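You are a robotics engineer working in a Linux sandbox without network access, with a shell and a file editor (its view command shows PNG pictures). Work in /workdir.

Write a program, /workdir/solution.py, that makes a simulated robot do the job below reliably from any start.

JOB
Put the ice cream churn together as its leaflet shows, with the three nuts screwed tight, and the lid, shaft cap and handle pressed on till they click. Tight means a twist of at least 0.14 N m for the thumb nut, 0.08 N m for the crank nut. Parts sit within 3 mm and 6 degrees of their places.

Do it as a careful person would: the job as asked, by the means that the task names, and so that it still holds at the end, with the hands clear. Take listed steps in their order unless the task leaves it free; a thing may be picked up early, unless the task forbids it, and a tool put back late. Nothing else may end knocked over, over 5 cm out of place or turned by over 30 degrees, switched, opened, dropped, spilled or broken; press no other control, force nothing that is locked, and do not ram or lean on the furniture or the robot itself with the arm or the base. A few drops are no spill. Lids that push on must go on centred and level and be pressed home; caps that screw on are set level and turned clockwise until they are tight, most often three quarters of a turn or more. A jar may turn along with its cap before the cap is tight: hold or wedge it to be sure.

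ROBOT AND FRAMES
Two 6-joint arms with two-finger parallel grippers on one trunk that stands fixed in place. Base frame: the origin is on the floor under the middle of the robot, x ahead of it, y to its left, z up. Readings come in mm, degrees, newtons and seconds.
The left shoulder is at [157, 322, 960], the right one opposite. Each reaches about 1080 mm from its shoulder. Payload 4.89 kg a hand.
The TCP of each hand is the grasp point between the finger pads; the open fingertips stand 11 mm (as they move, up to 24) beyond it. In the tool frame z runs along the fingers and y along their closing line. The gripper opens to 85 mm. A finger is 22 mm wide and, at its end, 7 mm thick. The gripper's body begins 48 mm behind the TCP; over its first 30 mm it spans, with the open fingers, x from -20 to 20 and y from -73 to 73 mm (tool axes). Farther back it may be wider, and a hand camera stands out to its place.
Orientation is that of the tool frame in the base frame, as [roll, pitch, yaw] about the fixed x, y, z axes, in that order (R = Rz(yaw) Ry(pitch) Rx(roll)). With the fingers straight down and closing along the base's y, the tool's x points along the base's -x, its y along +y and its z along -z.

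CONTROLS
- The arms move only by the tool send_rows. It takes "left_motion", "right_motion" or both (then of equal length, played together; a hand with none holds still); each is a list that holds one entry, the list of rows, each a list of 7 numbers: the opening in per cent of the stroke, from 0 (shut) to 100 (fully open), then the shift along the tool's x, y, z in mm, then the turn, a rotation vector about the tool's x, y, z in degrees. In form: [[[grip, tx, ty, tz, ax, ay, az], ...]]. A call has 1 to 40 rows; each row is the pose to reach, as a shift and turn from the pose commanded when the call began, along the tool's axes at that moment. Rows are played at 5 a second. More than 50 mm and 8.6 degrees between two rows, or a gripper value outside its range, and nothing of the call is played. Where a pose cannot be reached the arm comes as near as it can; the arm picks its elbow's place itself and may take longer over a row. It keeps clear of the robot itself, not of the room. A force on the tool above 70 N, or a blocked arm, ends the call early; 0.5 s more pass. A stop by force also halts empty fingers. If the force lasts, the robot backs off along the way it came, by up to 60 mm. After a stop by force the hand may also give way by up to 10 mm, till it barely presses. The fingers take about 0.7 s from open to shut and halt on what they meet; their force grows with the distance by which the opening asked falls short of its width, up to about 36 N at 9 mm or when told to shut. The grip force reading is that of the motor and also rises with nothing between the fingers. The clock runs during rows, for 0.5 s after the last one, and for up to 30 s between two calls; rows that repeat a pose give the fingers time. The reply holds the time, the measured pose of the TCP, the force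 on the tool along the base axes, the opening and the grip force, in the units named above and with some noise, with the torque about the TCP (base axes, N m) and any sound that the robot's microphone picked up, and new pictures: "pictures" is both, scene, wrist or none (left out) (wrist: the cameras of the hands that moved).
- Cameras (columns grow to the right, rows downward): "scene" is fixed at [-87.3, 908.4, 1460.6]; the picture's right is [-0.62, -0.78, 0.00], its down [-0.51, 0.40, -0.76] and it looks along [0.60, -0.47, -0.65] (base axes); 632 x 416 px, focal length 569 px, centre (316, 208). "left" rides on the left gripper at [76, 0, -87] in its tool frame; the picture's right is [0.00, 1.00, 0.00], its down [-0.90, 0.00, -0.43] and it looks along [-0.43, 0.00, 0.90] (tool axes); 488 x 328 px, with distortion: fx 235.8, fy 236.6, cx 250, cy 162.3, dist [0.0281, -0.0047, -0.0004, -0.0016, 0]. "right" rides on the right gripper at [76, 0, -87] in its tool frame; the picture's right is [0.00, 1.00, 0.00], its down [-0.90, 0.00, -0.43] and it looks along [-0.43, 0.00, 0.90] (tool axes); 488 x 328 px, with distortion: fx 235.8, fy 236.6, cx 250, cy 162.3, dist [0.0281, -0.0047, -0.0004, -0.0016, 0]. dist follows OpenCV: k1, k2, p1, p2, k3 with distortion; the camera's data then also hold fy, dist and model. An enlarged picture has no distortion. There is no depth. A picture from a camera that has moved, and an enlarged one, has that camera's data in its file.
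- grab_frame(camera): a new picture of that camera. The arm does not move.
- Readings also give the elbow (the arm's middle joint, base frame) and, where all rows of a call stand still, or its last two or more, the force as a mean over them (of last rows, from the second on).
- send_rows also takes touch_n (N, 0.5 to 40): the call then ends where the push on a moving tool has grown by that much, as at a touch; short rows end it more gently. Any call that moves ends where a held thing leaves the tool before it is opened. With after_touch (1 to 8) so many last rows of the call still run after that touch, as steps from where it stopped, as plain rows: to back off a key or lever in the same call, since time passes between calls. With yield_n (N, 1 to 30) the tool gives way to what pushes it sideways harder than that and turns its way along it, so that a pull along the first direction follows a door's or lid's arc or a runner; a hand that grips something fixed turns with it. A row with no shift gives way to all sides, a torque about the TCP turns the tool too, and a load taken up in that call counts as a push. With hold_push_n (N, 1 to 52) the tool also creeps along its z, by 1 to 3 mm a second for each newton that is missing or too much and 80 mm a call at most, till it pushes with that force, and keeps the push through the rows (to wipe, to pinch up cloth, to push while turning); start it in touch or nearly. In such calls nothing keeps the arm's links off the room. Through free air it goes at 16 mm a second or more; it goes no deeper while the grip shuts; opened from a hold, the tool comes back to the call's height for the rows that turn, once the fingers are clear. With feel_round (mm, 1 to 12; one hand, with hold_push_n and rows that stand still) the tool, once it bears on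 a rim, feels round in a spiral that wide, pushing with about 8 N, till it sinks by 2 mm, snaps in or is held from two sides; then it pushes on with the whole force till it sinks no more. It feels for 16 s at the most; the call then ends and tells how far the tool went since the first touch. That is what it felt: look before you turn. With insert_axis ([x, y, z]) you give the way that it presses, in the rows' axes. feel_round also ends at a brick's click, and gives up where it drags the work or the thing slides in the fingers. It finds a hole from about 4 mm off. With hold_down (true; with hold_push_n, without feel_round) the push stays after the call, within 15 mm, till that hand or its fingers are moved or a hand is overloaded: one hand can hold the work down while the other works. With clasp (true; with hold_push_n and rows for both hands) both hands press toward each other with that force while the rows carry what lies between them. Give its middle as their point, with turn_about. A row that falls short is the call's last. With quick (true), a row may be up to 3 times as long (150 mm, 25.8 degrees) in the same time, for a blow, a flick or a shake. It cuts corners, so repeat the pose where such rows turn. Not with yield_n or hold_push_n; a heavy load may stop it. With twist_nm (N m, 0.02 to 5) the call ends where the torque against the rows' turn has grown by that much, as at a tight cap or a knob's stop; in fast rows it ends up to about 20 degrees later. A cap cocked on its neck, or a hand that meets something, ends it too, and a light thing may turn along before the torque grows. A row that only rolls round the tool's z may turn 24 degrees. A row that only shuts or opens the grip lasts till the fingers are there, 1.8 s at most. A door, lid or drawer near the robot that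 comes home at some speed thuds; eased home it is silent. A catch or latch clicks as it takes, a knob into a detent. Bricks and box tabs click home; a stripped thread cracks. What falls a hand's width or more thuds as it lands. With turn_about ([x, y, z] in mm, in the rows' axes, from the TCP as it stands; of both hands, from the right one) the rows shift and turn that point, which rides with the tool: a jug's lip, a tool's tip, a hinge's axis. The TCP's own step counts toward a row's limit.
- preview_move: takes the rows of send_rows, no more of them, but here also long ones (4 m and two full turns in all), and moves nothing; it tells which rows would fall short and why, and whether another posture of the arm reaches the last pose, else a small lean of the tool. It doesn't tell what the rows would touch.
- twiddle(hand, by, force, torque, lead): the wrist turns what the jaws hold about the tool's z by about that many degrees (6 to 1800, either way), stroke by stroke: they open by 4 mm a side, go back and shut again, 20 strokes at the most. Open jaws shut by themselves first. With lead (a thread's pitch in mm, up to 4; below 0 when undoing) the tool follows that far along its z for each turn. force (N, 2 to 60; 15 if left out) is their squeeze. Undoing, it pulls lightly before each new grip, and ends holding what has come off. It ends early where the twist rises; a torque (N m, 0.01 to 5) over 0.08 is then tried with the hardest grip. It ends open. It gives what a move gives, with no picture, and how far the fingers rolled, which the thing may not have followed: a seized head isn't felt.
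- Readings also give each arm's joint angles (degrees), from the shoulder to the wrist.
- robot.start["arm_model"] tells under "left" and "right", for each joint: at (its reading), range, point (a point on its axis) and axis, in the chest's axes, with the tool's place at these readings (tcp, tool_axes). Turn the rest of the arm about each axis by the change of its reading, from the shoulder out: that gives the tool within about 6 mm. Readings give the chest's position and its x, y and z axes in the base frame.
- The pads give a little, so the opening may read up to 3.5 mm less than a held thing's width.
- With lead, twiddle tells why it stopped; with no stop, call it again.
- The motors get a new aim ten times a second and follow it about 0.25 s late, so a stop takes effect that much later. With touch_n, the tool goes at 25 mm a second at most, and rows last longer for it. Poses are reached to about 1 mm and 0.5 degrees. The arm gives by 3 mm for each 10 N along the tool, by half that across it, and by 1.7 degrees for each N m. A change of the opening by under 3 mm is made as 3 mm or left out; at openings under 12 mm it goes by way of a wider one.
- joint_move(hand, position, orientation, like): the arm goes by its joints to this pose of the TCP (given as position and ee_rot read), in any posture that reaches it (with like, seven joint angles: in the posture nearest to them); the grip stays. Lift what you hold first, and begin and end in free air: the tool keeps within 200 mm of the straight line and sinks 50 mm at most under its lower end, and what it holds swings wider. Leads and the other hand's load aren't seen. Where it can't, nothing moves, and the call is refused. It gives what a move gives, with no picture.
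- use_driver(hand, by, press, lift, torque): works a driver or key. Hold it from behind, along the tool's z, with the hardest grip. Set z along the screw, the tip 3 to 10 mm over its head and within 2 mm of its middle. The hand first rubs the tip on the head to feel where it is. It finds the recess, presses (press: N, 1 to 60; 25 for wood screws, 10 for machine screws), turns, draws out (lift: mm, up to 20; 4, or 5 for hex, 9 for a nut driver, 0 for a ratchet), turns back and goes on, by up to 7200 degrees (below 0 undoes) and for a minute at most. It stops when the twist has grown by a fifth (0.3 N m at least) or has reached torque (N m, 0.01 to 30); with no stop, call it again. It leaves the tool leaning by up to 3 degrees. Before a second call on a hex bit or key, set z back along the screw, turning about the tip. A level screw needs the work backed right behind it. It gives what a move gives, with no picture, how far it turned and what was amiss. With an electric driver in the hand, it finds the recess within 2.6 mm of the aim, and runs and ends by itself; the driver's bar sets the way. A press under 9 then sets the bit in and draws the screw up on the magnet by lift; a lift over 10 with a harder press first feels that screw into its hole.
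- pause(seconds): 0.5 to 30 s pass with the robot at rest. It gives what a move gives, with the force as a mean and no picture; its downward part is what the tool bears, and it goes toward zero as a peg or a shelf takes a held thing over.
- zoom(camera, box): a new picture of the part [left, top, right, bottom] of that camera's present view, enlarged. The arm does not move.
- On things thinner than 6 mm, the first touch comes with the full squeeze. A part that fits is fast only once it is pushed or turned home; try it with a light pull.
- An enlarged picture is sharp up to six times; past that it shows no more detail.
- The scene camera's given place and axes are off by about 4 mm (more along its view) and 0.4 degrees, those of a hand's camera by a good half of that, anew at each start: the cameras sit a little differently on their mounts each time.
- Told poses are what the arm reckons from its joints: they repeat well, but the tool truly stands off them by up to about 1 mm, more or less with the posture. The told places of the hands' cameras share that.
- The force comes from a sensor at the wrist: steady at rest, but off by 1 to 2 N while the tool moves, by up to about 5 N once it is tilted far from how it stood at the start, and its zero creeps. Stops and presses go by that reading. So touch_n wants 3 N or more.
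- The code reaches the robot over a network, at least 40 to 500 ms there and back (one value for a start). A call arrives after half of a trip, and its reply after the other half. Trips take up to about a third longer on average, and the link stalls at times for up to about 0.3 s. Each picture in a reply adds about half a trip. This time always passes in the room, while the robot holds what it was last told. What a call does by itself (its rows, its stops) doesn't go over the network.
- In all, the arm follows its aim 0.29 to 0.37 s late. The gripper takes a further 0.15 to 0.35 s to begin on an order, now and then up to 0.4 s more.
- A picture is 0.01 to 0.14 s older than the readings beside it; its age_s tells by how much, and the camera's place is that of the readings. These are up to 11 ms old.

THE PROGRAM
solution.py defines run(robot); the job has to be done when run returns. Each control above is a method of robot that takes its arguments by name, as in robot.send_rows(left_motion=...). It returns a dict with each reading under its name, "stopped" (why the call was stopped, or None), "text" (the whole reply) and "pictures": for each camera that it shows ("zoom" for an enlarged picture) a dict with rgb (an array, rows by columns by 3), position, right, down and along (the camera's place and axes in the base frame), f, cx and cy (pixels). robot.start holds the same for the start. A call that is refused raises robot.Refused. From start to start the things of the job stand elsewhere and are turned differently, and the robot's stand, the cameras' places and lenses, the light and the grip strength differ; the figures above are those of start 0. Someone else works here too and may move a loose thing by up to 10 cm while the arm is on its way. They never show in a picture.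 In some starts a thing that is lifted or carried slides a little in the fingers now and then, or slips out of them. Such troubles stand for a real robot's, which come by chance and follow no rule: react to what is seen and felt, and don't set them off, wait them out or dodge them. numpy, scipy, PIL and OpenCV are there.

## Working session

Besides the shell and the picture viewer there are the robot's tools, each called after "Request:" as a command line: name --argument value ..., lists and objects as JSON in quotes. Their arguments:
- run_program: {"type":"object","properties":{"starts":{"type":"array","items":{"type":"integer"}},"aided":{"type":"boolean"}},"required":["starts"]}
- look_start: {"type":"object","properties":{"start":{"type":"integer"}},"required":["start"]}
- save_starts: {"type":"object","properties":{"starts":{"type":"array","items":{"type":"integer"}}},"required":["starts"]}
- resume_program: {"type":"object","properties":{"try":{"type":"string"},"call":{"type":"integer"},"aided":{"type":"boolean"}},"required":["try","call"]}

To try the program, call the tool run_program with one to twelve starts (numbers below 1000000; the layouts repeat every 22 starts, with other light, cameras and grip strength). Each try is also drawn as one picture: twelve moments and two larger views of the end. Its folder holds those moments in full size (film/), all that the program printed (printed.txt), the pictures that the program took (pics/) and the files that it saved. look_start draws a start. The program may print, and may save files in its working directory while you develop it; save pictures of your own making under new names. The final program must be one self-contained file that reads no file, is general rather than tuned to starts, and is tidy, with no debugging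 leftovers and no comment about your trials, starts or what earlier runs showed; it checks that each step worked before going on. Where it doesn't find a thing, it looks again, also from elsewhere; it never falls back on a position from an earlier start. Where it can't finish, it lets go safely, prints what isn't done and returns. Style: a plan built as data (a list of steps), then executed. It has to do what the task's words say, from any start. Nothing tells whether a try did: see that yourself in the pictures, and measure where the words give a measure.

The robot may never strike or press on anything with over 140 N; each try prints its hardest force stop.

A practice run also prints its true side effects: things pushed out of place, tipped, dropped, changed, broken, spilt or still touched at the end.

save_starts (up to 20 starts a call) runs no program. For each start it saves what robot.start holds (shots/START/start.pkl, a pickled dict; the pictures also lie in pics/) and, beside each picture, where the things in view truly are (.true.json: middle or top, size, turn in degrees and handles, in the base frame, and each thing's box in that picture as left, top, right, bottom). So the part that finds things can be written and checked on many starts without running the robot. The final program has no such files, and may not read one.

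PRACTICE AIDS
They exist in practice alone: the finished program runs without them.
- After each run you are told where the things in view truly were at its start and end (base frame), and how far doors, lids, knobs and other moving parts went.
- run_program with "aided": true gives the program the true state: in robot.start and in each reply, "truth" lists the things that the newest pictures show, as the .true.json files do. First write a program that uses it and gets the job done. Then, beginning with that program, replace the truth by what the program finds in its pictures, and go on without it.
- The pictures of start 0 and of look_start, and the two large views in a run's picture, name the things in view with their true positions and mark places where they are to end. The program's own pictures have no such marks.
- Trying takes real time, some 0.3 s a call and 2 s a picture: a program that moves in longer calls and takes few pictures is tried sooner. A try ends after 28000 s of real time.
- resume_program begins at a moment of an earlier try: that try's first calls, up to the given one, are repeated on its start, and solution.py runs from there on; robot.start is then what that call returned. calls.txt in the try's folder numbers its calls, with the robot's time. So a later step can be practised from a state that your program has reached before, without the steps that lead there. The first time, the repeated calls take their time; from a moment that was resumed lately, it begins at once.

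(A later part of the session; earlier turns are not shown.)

```bash
cd /workdir; ls runs/036_start141 | grep 'fit_.*\(dasher\|cap\|handle\)' | tr '\n' ' '; python3 - <<'EOF'
import glob
from PIL import Image
def last(run,name): return sorted(glob.glob(f'/workdir/runs/{run}/fit_*_{name}.jpg'))[-1]
ims=[Image.open(p) for p in (last('036_start141','dasher'),last('036_start141','crank'),last('036_start140','shaft_cap'))]
out=Image.new('RGB',(max(i.width for i in ims),sum(i.height for i in ims))); y=0
for i in ims: out.paste(i,(0,y)); y+=i.height
out.save('/workdir/tmp/a.png')
EOF
```

```text
fit_010_dasher.jpg fit_011_dasher.jpg fit_012_dasher.jpg fit_015_dasher.jpg fit_016_dasher.jpg fit_018_dasher.jpg fit_020_dasher.jpg fit_023_dasher.jpg fit_052_dasher.jpg fit_059_shaft_cap.jpg fit_060_shaft_cap.jpg fit_061_shaft_cap.jpg fit_064_shaft_cap.jpg fit_065_shaft_cap.jpg fit_067_shaft_cap.jpg fit_069_shaft_cap.jpg fit_100_handle.jpg fit_101_handle.jpg fit_102_handle.jpg fit_103_handle.jpg fit_104_handle.jpg fit_105_handle.jpg fit_108_handle.jpg fit_109_handle.jpg fit_111_handle.jpg fit_113_handle.jpg fit_114_handle.jpg fit_115_handle.jpg fit_116_handle.jpg 
```

View /workdir/tmp/a.png

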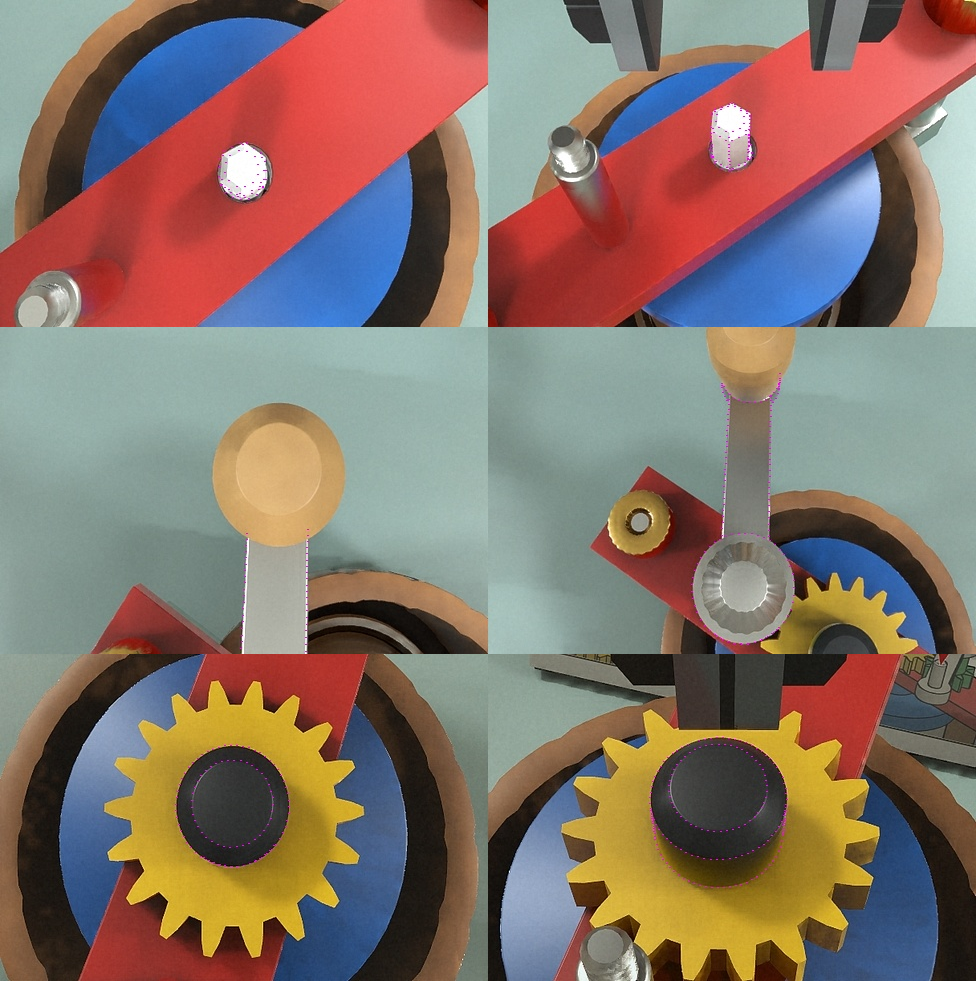

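```bash
cd /workdir; ls; wc -l dev/*.py | tail -40; grep -n "def refit" -A48 dev/job.py
```

```text
dev
pics
runs
shots
solution.py
start0
tmp
   250 dev/arm.py
    84 dev/base0.py
    10 dev/build.py
    21 dev/bundle.py
    81 dev/dbg.py
    13 dev/e1.py
    47 dev/e2.py
    11 dev/ed.py
   313 dev/find.py
    15 dev/fitdims.py
  1217 dev/job.py
    30 dev/lint.py
   103 dev/mock.py
    20 dev/mont.py
    23 dev/ortho.py
   138 dev/parts.py
    28 dev/shapes.py
    23 dev/t_hold.py
     9 dev/t_leaf.py
    23 dev/t_phase.py
    18 dev/t_polar.py
    62 dev/t_stand.py
    16 dev/t_survey.py
    13 dev/t_table.py
    53 dev/tools.py
   483 dev/vis.py
     1 dev/x_flip.py
    21 dev/x_quick.py
    17 dev/x_survey.py
  3143 total
846:    def refit(self, part, views):
847-        """Measure a mounted part again, which may have turned. A crank far from its place is sought all round."""
848-        leaning = 2.0 if part.kind in ("dasher", "crank") else 0.01
849-        spread = (1, 1, 0.2, leaning, leaning, 5)
850-        pose, quality = self.measure(part, views, 2, 30 if part.kind == "dasher" else 20, spread)
851-        if quality < 0.6 and part.kind == "crank":
852-            views = self.inspect(self.top_of(part) + UP * 40, ball(self.top_of(part), 85))
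853-            pose, quality = max((pose, quality), self.measure(part, views, 2, 180, spread), key=lambda pair: pair[1])
854-        if quality > 0.4:
855-            part.pose = pose
856-
857-    def study(self, step):
858-        """Measure the tub, and the parts that this step's part has to fit."""
859-        near = [self.parts[name] for name in (step.onto, step.beside) if name not in ("", "tub")]
860-        mouth = self.parts[step.onto].pose(step.seat) + UP * step.entry
861-        focus = np.vstack([ball(mouth, 30)] + [ball(part.middle, 36) for part in near[-1:]])
862-        views = self.inspect(mouth + UP * 30, focus)
863-        for part in near:
864-            self.refit(part, views)
865-        if step.onto == "crank":
866-            self.turn_crank(180, 50)
867-
868-    def fetch(self, step, part, studied):
869-        """Get the part into the hand, upright and held from above, with the work freshly measured."""
870-        for _ in range(12):
871-            grasp = None if part.astray else self.direct_grasp(step, part)
872-            if self.tub.astray:
873-                self.hunt(self.tub)
874-            elif self.tub_reach(self.tub.pose) < (0 if self.riders(self.tub) else 10):
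875-                others = self.loose() or [self.tub]
876-                self.slide_tub(np.array([[*other.middle[:2], TABLE_Z + 85, other.shape.size / 2] for other in others]))
877-            elif part.astray:
878-                self.hunt(part)
879-            elif grasp is None:
880-                if not self.shunt(part):
881-                    self.make_room(part)
882-            elif not studied:
883-                self.study(step)
884-                studied = True
885-            elif self.locate(part, grasp):
886-                return self.take(part, grasp)
887-        raise Trouble(f"the {part.name} could not be taken")
888-
889-    def way_up(self, hover):
890-        """Poses that take the held part low to a place near the tub where a fall would do little harm, and up there."""
891-        arm, part, tub = self.arm, self.held, self.tub
892-        here, there = (arm.aim @ self.hold).p, (hover @ self.hold).p
893-        work = [box for other in (tub, *self.riders(tub)) for box in boxes_of(other.shape, other.pose)]
894-        others = self.obstacles(tub, *self.riders(tub))[1:]
```

```bash
cd /workdir; grep -n "def study" -A60 dev/job.py; cat dev/build.py
```

```text
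857:    def study(self, step):
858-        """Measure the tub, and the parts that this step's part has to fit."""
859-        near = [self.parts[name] for name in (step.onto, step.beside) if name not in ("", "tub")]
860-        mouth = self.parts[step.onto].pose(step.seat) + UP * step.entry
861-        focus = np.vstack([ball(mouth, 30)] + [ball(part.middle, 36) for part in near[-1:]])
862-        views = self.inspect(mouth + UP * 30, focus)
863-        for part in near:
864-            self.refit(part, views)
865-        if step.onto == "crank":
866-            self.turn_crank(180, 50)
867-
868-    def fetch(self, step, part, studied):
869-        """Get the part into the hand, upright and held from above, with the work freshly measured."""
870-        for _ in range(12):
871-            grasp = None if part.astray else self.direct_grasp(step, part)
872-            if self.tub.astray:
873-                self.hunt(self.tub)
874-            elif self.tub_reach(self.tub.pose) < (0 if self.riders(self.tub) else 10):
875-                others = self.loose() or [self.tub]
876-                self.slide_tub(np.array([[*other.middle[:2], TABLE_Z + 85, other.shape.size / 2] for other in others]))
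877-            elif part.astray:
878-                self.hunt(part)
879-            elif grasp is None:
880-                if not self.shunt(part):
881-                    self.make_room(part)
882-            elif not studied:
883-                self.study(step)
884-                studied = True
885-            elif self.locate(part, grasp):
886-                return self.take(part, grasp)
887-        raise Trouble(f"the {part.name} could not be taken")
888-
889-    def way_up(self, hover):
890-        """Poses that take the held part low to a place near the tub where a fall would do little harm, and up there."""
891-        arm, part, tub = self.arm, self.held, self.tub
892-        here, there = (arm.aim @ self.hold).p, (hover @ self.hold).p
893-        work = [box for other in (tub, *self.riders(tub)) for box in boxes_of(other.shape, other.pose)]
894-        others = self.obstacles(tub, *self.riders(tub))[1:]
895-
896-        def harm(spot):
897-            column = np.array([[*spot[:2], TABLE_Z + z, 0.6 * part.shape.size] for z in range(10, 170, 30)])
898-            room = min(clearance(work, column), 25) + 0.5 * clearance(others, column)
899-            return 0.3 * np.linalg.norm(level(spot - there)) + 0.3 * max(0.0, 220 - self.inland(spot)) - room
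900-
901-        ring = [tub.pose.p + reach * heading(way)
902-                for reach in (95, 115, 135, 160, 190, 230) for way in range(0, 360, 15)]
903-        spots = sorted((spot for spot in ring if harm(spot) < harm(here) - 8 and here[2] < there[2] - 60), key=harm)
904-        tops = (swung(hover, there, spin).shifted(level(spot - there)) for spot in spots
905-                for spin in (0, wrap(arm.aim.yaw - hover.yaw)))
906-        pairs = ((top.shifted(UP * (TABLE_Z + CARRY_HEIGHT - there[2])), top) for top in tops)
907-        roomy = ((low, top) for low, top in pairs
908-                 if arm.gap([top, *arm.line(top, low, 25)], self.obstacles(), self.hand()) > MARGIN)
909-        for low, top in islice(roomy, 8):
910-            way = self.route(arm.aim, low)
911-            if way and max(pose.p[2] for pose in way) < low.p[2] + 70 and self.route(top, hover):
912-                return [low, top]
913-        top = self.raised(arm.aim, there[2] - TABLE_Z)
914-        return [top] if self.route(arm.aim, top) and self.route(top, hover) else []
915-
916-    def bring(self, step):
917-        """Carry the held part over its seat and check that the work is still there. Returns the seat."""
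"""build.py [final] [state.pkl] [extra.py]"""
import sys,base64
a=sys.argv[1:]; final='final' in a
src=''.join(open(f'/workdir/dev/{n}.py').read() for n in ['vis','parts','find','arm']+([] if final else ['dbg'])+['job'])
if final: src=''.join(l for l in src.splitlines(True) if '#DBG' not in l)
for x in a:
    if x.endswith('.pkl'): src=src.replace('RESUME=None','RESUME='+repr(base64.b64encode(open(x,'rb').read())))
    if x.startswith('drops'): src=src.replace('DROPS=0','DROPS='+x[5:])
    if x.endswith('.py'): src+='\n\n'+open(x).read()
compile(src,'solution.py','exec'); open('/workdir/solution.py','w').write(src); print(len(src.splitlines()),'lines')
```

```bash
cd /workdir; sed -n 1,430p dev/job.py
```

```text
# ---------------------------------------------------------------- the plan

CRANK_BEARING = -60.0  # from the line that runs from the shaft to the pin, as the leaflet shows it from above


def any_way(parts):
    return np.arange(0.0, 360.0, 15.0)


def across_tub(parts):
    return parts["tub"].pose.yaw + np.array([0.0, 180.0])


def on_shaft(parts):
    return parts["dasher"].pose.yaw + np.arange(30.0, 390.0, 60.0)


def in_mesh(parts):
    """The small gear's yaws that put a gap against the large gear's nearest tooth and let the crank point inward."""
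    line = parts["bridge"].pose.yaw
    yaws = 198 - 1.8 * wrap(parts["large gear"].pose.yaw - line, 20) + np.arange(0.0, 360.0, 36.0)
    return line + yaws[np.abs(wrap(yaws + 30, 180)) < 32]


def inward(parts):
    """The crank's yaw that has its end over the tub's foot, where pressing on the handle cannot tip the churn."""
    line = parts["bridge"].pose.yaw
    return [line + 180 + wrap(parts["small gear"].pose.yaw + 30 - line, 180)]


class Step(NamedTuple):
    part: str
    onto: str
    seat: tuple  # of the part's foot, in the frame of the part that it goes onto
    entry: float  # how far over its seat the part first meets the work
    yaws: object = any_way
    beside: str = ""  # a second part that it has to fit
    finish: str = ""  # "press" or "screw"
    stand: float = 0.0  # how far over its seat it stands till it is pressed or screwed home
    pitch: float = 0.0
    twist: float = 0.0
    play: float = 3.0  # how far aside of its seat it may stand


STEPS = [
    Step("canister", "tub", (0, 0, 12), 88),
    Step("dasher", "canister", (0, 0, 4), 104, play=4),
    Step("lid", "canister", (0, 0, 101), 52, beside="dasher", finish="press", stand=1.6),
    Step("bridge", "tub", (0, 0, 138), 27, across_tub),
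    Step("first thumb nut", "tub", (76, 0, 147.8), 12.2, finish="screw", stand=7.3, pitch=1.25, twist=0.14),
    Step("second thumb nut", "tub", (-76, 0, 147.8), 12.2, finish="screw", stand=7.3, pitch=1.25, twist=0.14),
    Step("large gear", "dasher", (0, 0, 132), 17, on_shaft),
    Step("shaft cap", "large gear", (0, 0, 10), 7.5, finish="press", stand=1.6),
    Step("small gear", "bridge", (35, 0, 10), 50, in_mesh, beside="large gear"),
    Step("crank", "small gear", (0, 0, 26), 24, inward),
    Step("crank nut", "bridge", (35, 0, 50.5), 9.5, finish="screw", stand=6.0, pitch=1.0, twist=0.08),
    Step("handle", "crank", (66, 0, 8.8), 18, finish="press", stand=1.6),
]


# ---------------------------------------------------------------- the workplace

SEARCH_ORDER = ("tub", "bridge", "lid", "large gear", "small gear", "handle", "first thumb nut", "second thumb nut",
                "canister", "dasher", "shaft cap", "crank", "crank nut")
PARKED = Pose([-20, -900, 1100], tool_axes(-60))
OWN_BODY = [box(Pose(), (-40, 170), (-540, 540), (700, 820)),
            box(Pose([60, -420, 0]), (0, 0), (0, 0), (800, 1060), 100),
            box(Pose([185, -470, 0]), (0, 0), (0, 0), (860, 1480), 95)]
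# Places for the camera and the points that it looks at, in the table's frame.
FRONT_EYES = [((-220, y, 480), (-110, 0.75 * y, 0)) for y in (230, 0, -230)]
SIDE_EYES = [((-140, -290, 360), (30, -290, 0)), ((-330, 0, 350), (-110, 0, 0)), ((-150, 290, 340), (90, 290, 0))]
LOW_EYES = [((-90, y, 370), (-50, y, 0)) for y in (-270, -90, 90, 270)]
SIDESTEPS = ((-65, 0, 0), (-55, 0, -25), (-35, 50, -5), (-35, -50, -5), (0, 60, -5), (0, -60, -5), (50, 0, -20))
TUB_STATIONS = [(yaw, [(back, height), (back, height + 50)]) for yaw, back, height in (
    (90, 60, 230), (0, 150, 200), (0, -30, 290), (-90, 90, 220), (-170, 40, 240), (170, 110, 260), (45, 120, 240),
    (-45, 120, 240), (20, 200, 160))]
CLOSE_STATIONS = [(yaw, [(100, 170), (100, 230), (60, 280), (90, 330), (20, 340)])
                  for yaw in (100, 0, -100, -160, 50, -50, 160)]
CLOSE_STATIONS += [(yaw, [(170, 200), (230, 220), (290, 240)]) for yaw in (30, -30, 0)]
# Heights over the table at which a load, or else the hand, may travel; and whether it may bend its way there.
CARRY_HEIGHT = 14
CARRY_WAYS = ((CARRY_HEIGHT, True), (28, True), (42, True), (55, True), (75, True), (120, False), (150, False))
TRANSIT_HEIGHTS = (180, 205, 240, 280, 330)
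MARGIN = 12.0
MOST_LEAN = 72
# Where to try next when a part catches on the mouth of its seat.
FEELING = [1.4 * heading(angle) for angle in range(0, 360, 60)] + [2.8 * heading(angle) for angle in range(20, 360, 40)]
SHORT_STROKE, LONG_STROKE = 70, 170
ATTEMPTS = 8


class Scene:
    """What is known of the table and the things on it, and the moves and looks that keep it known."""

    def __init__(self, robot):
        self.arm, self.helper = Arm(robot, "left"), Arm(robot, "right")
        self.parts = {name: Part(name) for name in SEARCH_ORDER}
        self.tub = self.parts["tub"]
        self.table, self.leaflet, self.hue = None, None, None
        self.held, self.hold, self.held_width = None, None, 0.0  # the part in the hand, and its pose in the tool frame
        self.misses = []  # the grasps tried since a part was last taken: where it seemed to be, and the tool's pose

    def placed(self, *without):
        return [part for part in self.parts.values() if part.pose and part is not self.held and part not in without
                and (part is self.tub or not part.astray)]

    def loose(self, *without):
        return [part for part in self.placed(self.tub, *without) if not part.mounted]

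    def riders(self, part):
        return [other for other in self.parts.values() if other.mounted] if part is self.tub else []

    def things(self, *without):
        """Shapes and poses of all that stands on the table, but for some parts."""
        furniture = [(LEAFLET, self.leaflet), (STAND, upright(self.leaflet.p, self.leaflet.yaw))]
        return furniture + [(part.shape, part.pose) for part in self.placed(*without)]

    def subject(self, part):
        """The shape to look for and the things that may hide it. A bridged tub shows its turn by the bridge."""
        bridge = self.parts["bridge"]
        if part is self.tub and bridge.mounted:
            return BRIDGED_TUB, self.things(part, bridge)
        return part.shape, self.things(part)

    def obstacles(self, *without, sunk=0.0):
        """The table, with its top lowered by sunk, the rest of the robot, the bench, the leaflet and the parts."""
        boxes = [box(self.table, (-300, 300), (-380, 380), (-60, -sunk)), *OWN_BODY,
                 box(self.table, (-30, 900), (365, 1200), (-30, 175)),
                 box(self.leaflet, (0, 100), (-213, 213), (0, 308))]
        return boxes + [one for part in self.placed(*without) for one in boxes_of(part.shape, part.pose)]

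    def hand(self):
        """Balls in the tool frame for the hand and what it holds."""
        if self.held:
            return np.vstack([hand_balls(self.held_width), carried(self.held.shape.balls, self.hold)])
        return travel_balls(self.arm.width)

    def free(self, pose):
        return self.arm.gap([pose], self.obstacles(), self.hand())

    def raised(self, pose, height):
        """The pose lifted till hand and load are so high over the table, and drawn in till it is within reach."""
        balls = carried(self.hand(), pose)
        pose = pose.shifted(UP * max(0.0, TABLE_Z + height - (balls[:, 2] - balls[:, 3]).min()))
        for _ in range(25):
            if self.arm.spare(pose) > 8:
                break
            pose = pose.shifted(10 * unit(level(self.arm.base - pose.p)))
        return pose

    def inland(self, point):
        """How far a point is from the table's edges."""
        return float(np.min([300, 380] - np.abs(self.table.inv()(point)[:2])))

    def detours(self, a, b):
        """Stations between two poses, for ways that bend aside more and more but stay over the table."""
        line, aside = self.arm.line(a, b, step=12), unit(np.cross(UP, b.p - a.p))
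        for bend in (50, -50, 100, -100, 150, -150, 210, -210):
            for shares in ((0.5,), (0.2, 0.8)):
                stations = [line[int(share * len(line))].shifted(bend * aside) for share in shares]
                if all(self.inland(station.p) > 50 for station in stations):
                    yield stations

    def route(self, start, goal):
        """Stations of a clear way, or None. Loads go as low as they can, the empty hand over the top of all."""
        boxes, hand = self.obstacles(), self.hand()
        ends = [(end.p, max(self.free(end), -50) - 1) for end in (start, goal)]

        def clear(way, margin, growth=0.1):
            poses = self.arm.path(*way, step=12)
            pads = [min(margin, *(room + growth * np.linalg.norm(pose.p - p) for p, room in ends)) for pose in poses]
            return self.arm.gap(poses, boxes, hand, pads) >= 0

        def climbs(pose, height):
            top, back = self.raised(pose, height), pose @ Pose([0, 0, -70])
            yield [pose, top]
            yield [pose, back, self.raised(back, height)]
            for shift in (reach * heading(angle) for reach in (25, 60) for angle in range(0, 360, 45)):
                aside = pose.shifted(shift + UP * min(25, top.p[2] - pose.p[2]))
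                yield [pose, aside, self.raised(top.shifted(shift), height)]

        for margin in (MARGIN, 5, 1.5) if ends[1][1] > -1 else ():
            if np.linalg.norm(level(goal.p - start.p)) < 90 and clear([start, goal], margin):
                return [start, goal]
            for height, bending in (CARRY_WAYS if self.held else ()) + tuple((h, False) for h in TRANSIT_HEIGHTS):
                up, down = (next((way for way in climbs(end, height) if clear(way, margin)), None)
                            for end in (start, goal))
                for stations in ([], *(self.detours(up[-1], down[-1]) if bending else ())) if up and down else ():
                    if clear([up[-1], *stations, down[-1]], margin, 0.1 if self.held else 1.0):
                        way = up + stations + down[::-1]
                        return [start] + [b for a, b in zip(way, way[1:]) if max(apart(a, b)) > 0.01]
        return None

    def move(self, poses, **options):
        """Play poses with the working arm. Returns why it stopped; a part that slips out is trouble."""
        stopped = self.arm.play(poses, **options)
        if self.held and (self.arm.opening < self.held_width - 4 or "left the tool" in (stopped or "")):
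            part, self.held = self.held, None
            part.pose, part.astray, part.upset = self.arm.pose @ self.hold, True, True
            raise Trouble(f"the {part.name} slipped out of the fingers")
        return stopped

    def pace(self, a, b):
        """The longest step between two poses: short near things, and shorter with a load that would fall far."""
        if self.held:
            return 22 if min((end @ self.hold).p[2] for end in (a, b)) > TABLE_Z + 80 else 40
        return 100 if self.arm.gap([a, *self.arm.line(a, b, step=25)], self.obstacles(), self.hand()) > 40 else 45

    def go(self, *goals):
        """Move through free air to each of the goals in turn."""
        arm, stations = self.arm, [self.arm.aim]
        for goal in goals:
            way = self.route(stations[-1], goal)
            if way is None:
                raise Trouble("there is no clear way for the arm")
            stations += way[1:]
        legs = [[*arm.line(a, b, self.pace(a, b), 20, eased=True), b] for a, b in zip(stations, stations[1:])]
        stopped = self.move([pose for leg in legs for pose in leg] or stations, quick=True)
        arm.aim = arm.pose
        if stopped:
            raise Trouble(f"the arm was stopped on its way ({stopped})")

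    def spread(self, width):
        """Give the empty fingers this opening, first getting clear if they lack the room."""
        arm = self.arm
        if abs(width - arm.width) > 1:
            if arm.gap([arm.aim], self.obstacles(), np.vstack([self.hand(), travel_balls(width)])) < 4:
                self.go(self.raised(arm.aim, TRANSIT_HEIGHTS[2]))
            arm.play([arm.aim], [width])

    def past_hand(self, view):
        """The view, knowing that the held part hides some of it."""
        if self.held:
            view.blockers.append((self.held.shape, view.tool @ self.hold))
        return view

    def survey_views(self, eyes):
        """Overlapping enlarged views of the table."""
        views = []
        self.spread(STROKE)
        for eye, target in eyes:
            pose = self.raised(gaze(self.table(eye), self.table(target), self.table.yaw, 0), TRANSIT_HEIGHTS[0])
            for pull in (0, 40, 80, 120):
                station = pose.shifted(pull * unit(level(self.arm.base + [350, 0, 0] - pose.p)))
                if self.free(station) > MARGIN and self.route(self.arm.aim, station):
                    self.go(station)
                    views += [self.arm.zoom(np.array([u, v]), 0.28) for u in (0.28, 0.72) for v in (0.28, 0.72)]
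                    break
        return views

    def views_round(self, centre, points, stations, count, screens=()):
        """Views of the points from the first few places that allow it: bearings, each with (back, up) choices."""
        views = []
        self.spread(STROKE)
        for yaw, choices in stations:
            yaw += bearing(centre - self.arm.base)
            for eye in (centre + UP * height - back * heading(yaw) for back, height in choices):
                pose = gaze(eye, centre, yaw, -8)
                if len(views) < count and self.free(pose) > MARGIN and not hidden_from(eye, centre, screens) and (
                        self.route(self.arm.aim, pose)):
                    self.go(pose)
                    views.append(self.arm.look(points))
                    break
        return views

    def survey(self):
        """Find the table's edges, the leaflet and the parts, and learn how the hand camera sits."""
        likeliest, rival = find_table([plain_view(picture) for picture in self.arm.robot.start["pictures"].values()])
        for table, least in ((likeliest, 0.4), (rival, 0.4), (likeliest, 0.3)):
            self.table, self.leaflet = table, table @ LEAFLET_ON_TABLE
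            views = self.survey_views(FRONT_EYES)
            if self.find_furniture(views) > least:
                break
        else:
            raise Trouble("the table and the leaflet cannot be made out")
        missing = [part for part in self.parts.values() if not self.pick_out(part, views, 0.45)]
        if missing:
            views += self.survey_views(SIDE_EYES)
            for part in missing:
                self.pick_out(part, views, 0.45)
        self.calibrate()
        for view in views:
            view.camera = view.told @ self.arm.mount
        self.find_furniture(views)
        self.review(self.loose(), views)

    def find_furniture(self, views):
        """Measure the table and find the leaflet on it. Returns how well the views confirm the leaflet."""
        top, _ = fit(TABLE, self.table.shifted(-18 * UP), views, (12, 12, 0.1, 0.01, 0.01, 1.5), spans=(14, 8, 4))
        self.table = top.shifted(18 * UP)
        self.hue = table_hue(views, self.table)
        self.leaflet, quality = find_leaflet(views, self.table @ LEAFLET_ON_TABLE, (51, 120), 3)
        note("furniture", quality, self.table.p, self.table.yaw, self.table.inv()(self.leaflet.p), len(views))  #DBG
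        return quality

    def follow_leaflet(self, views):
        """The leaflet stands loose: note its new place if it has been pushed."""
        still = fit(LEAFLET, self.leaflet, views, (1, 1, 0.1, 0.01, 0.01, 0.2), spans=(3, 2))[1]
        pose, quality = find_leaflet(views, self.leaflet, (42, 30), 12) if still < 0.55 else (None, 0.0)
        note("leaflet", still, quality, pose and self.leaflet.inv()(pose.p), pose and wrap(pose.yaw - self.leaflet.yaw))  #DBG
        if quality > max(0.6, still + 0.2):
            self.leaflet = pose

    def relocate(self, part, pose):
        """Note a part's new pose; what is mounted goes along with the tub."""
        for rider in self.riders(part):
            rider.pose = pose @ part.pose.inv() @ rider.pose
        part.pose, part.astray = pose, False

    def pick_out(self, part, views, least):
        """Look in the views for a part that rests in its usual way; tells whether it is there."""
        riders = self.riders(part)
        shape, others = self.subject(part)[0], self.things(part, *riders)
        pose, score = find_part(part, shape, views, self.table, self.hue, others, riders)
        note("pick_out", part.name, score, pose and pose.p, pose and pose.yaw, pose and pose.tilt, truth(self, part))  #DBG
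        if score > least:
            if riders and abs(wrap(pose.yaw - part.pose.yaw)) > 90:
                pose = swung(pose, pose.p, 180)
            self.relocate(part, pose)
        return score > least

    def review(self, parts, views):
        """Check in the views that the parts are where they are thought to be, and follow those that have moved."""
        for part in parts:
            shape, others = self.subject(part)
            seen = best_views(views, part.middle, self.things(part, *self.riders(part)), 3)
            if seen:
                pose, quality = fit(shape, part.pose, seen, (4, 4, 0.5, 0.01, 0.01, 4), others, (8, 5, 3))
                score = confidence(part, pose, quality, seen, self.hue, self.things(part))
                note("review", part.name, score, pose.p, truth(self, part))  #DBG
                if score > 0.5:
                    self.relocate(part, pose)
                else:
                    self.pick_out(part, views, 0.6)

    def eyes_near(self, point):
        x, y, _ = self.table.inv()(point)
        return [((x - 130, y + side, 400), (x - 30, y, 0)) for side in (-60, 60)]

    def scrutinise(self, part, middle, wide):
        """Look closely at a place where the wide views seem to show a part; tells whether it lies there."""
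        views = self.views_round(middle, ball(middle, 1.2 * part.shape.size + 10), CLOSE_STATIONS, 3, self.things(part))
        views += best_views(wide, middle, self.things(part), max(0, 2 - len(views)))
        keep(self, part, "close", views, middle)  #DBG
        pose, score = attitude(part, middle, views, self.hue, self.things(part)) if len(views) > 1 else (None, 0.0)
        note("scrutinise", part.name, score, len(views), pose and pose(part.shape.centre), pose and pose.tilt, truth(self, part))  #DBG
        if score > 0.4:
            self.relocate(part, pose)
        return score > 0.4

    def hunt(self, part):
        """Look for a part that is not where it was thought to be: nearby, then from all over, then from lower down."""
        nearby, places = [self.eyes_near(part.middle)] if part.pose else [], [place for place, _ in self.misses]
        mirages = [place for place in places if sum(np.linalg.norm(place - other) < 10 for other in places) > 2]
        part.astray = True
        for rounds, tried in (((*nearby, FRONT_EYES, SIDE_EYES), mirages), ((LOW_EYES, *nearby), [])):
            views = []
            for eyes in rounds:
                views += self.survey_views(eyes)
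                if part is self.tub:
                    if self.pick_out(part, views, 0.45):
                        return
                    continue
                self.follow_leaflet(views)
                self.review([self.tub, *self.loose()], views)
                keep(self, part, "wide", views, None)  #DBG
                poses = guesses(part, views, self.table, self.hue, self.things())
                middles = [pose(part.shape.centre) for pose in poses]
                if self.try_places(part, middles, views, tried, 2) or (
                        eyes in (FRONT_EYES, LOW_EYES) and self.search_tub(part, tried)):
                    return
        raise Lost(f"the {part.name} is nowhere to be seen")

    def try_places(self, part, middles, wide, tried, count):
        """Scrutinise the first few of the places that are not among those tried; tells whether the part was there."""
        limit = len(tried) + count
        for middle in middles:
            new = all(np.linalg.norm(middle - other) > 0.5 * part.shape.size + 5 for other in tried)
            if new and len(tried) < limit:
                tried.append(middle)
                if self.scrutinise(part, middle, wide):
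                    return True
        return False

    def search_tub(self, part, tried):
        """Look for a part that may have fallen into the tub or onto the work."""
        centre = self.tub.pose(UP * 120)
        views = self.views_round(centre, ball(centre, 110), TUB_STATIONS, 5)
        keep(self, part, "tub", views, None)  #DBG
        return self.try_places(part, perches(part, self.tub.pose, views, self.hue, self.things(), 6), views, tried, 3)

    def tub_outline(self):
        return self.tub.pose(self.tub.shape.corners * [1.12, 1.12, 1.05])

    def calibrate(self):
        """Learn how the hand camera sits, from views of the tub from several sides."""
        for attempt in range(3):
            if attempt or self.tub.astray:
                self.hunt(self.tub)
            centre = self.tub.pose(UP * 100)
            views = self.views_round(centre, self.tub_outline(), TUB_STATIONS, 5)
            mount, pose, misfit = calibrate(self.tub.shape, upright([*centre[:2], TABLE_Z], self.tub.pose.yaw), views)
            quality = min(fit(self.tub.shape, pose, [view], (0.1,) * 6, spans=(2,))[1] for view in views)
            note("calibrate", len(views), mount.p, rotvec(mount.R), pose.p, pose.yaw, misfit, quality)  #DBG
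            if len(views) > 2 and misfit < 1 and quality > 0.45:
                self.arm.mount, self.tub.pose = mount, pose
                return
        raise Trouble("the views of the tub do not agree")

    def sight(self, hover, *subjects):
        """Go to hover by way of a place beside it. For each set of points, views from both places."""
        marks, fingers = np.vstack(subjects), finger_shape(self.arm.width)

        def hidden(pose):
            return fingers.hides(pose.inv()(marks), CAMERA.p).mean()

        need = max(4, min(MARGIN, self.free(hover)) - 2)
        beside = [pose for pose in (hover @ Pose(shift) for shift in SIDESTEPS) if self.free(pose) > need]
        beside = [pose for _, pose in sorted(enumerate(beside), key=lambda pair: hidden(pair[1]) + 0.06 * pair[0])]
        views = []
        for station in (*beside[:1], hover):
            self.go(station)
            views.append([self.arm.look(points) for points in subjects])
        return [list(column) for column in zip(*views)]

    def measure(self, part, views, reach, turning, spread):
        """Fit a part within reach (mm) and turning (degrees) of its known pose. Returns the pose and its quality."""
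        (shape, others), standing = self.subject(part), part.pose.tilt < 20
```

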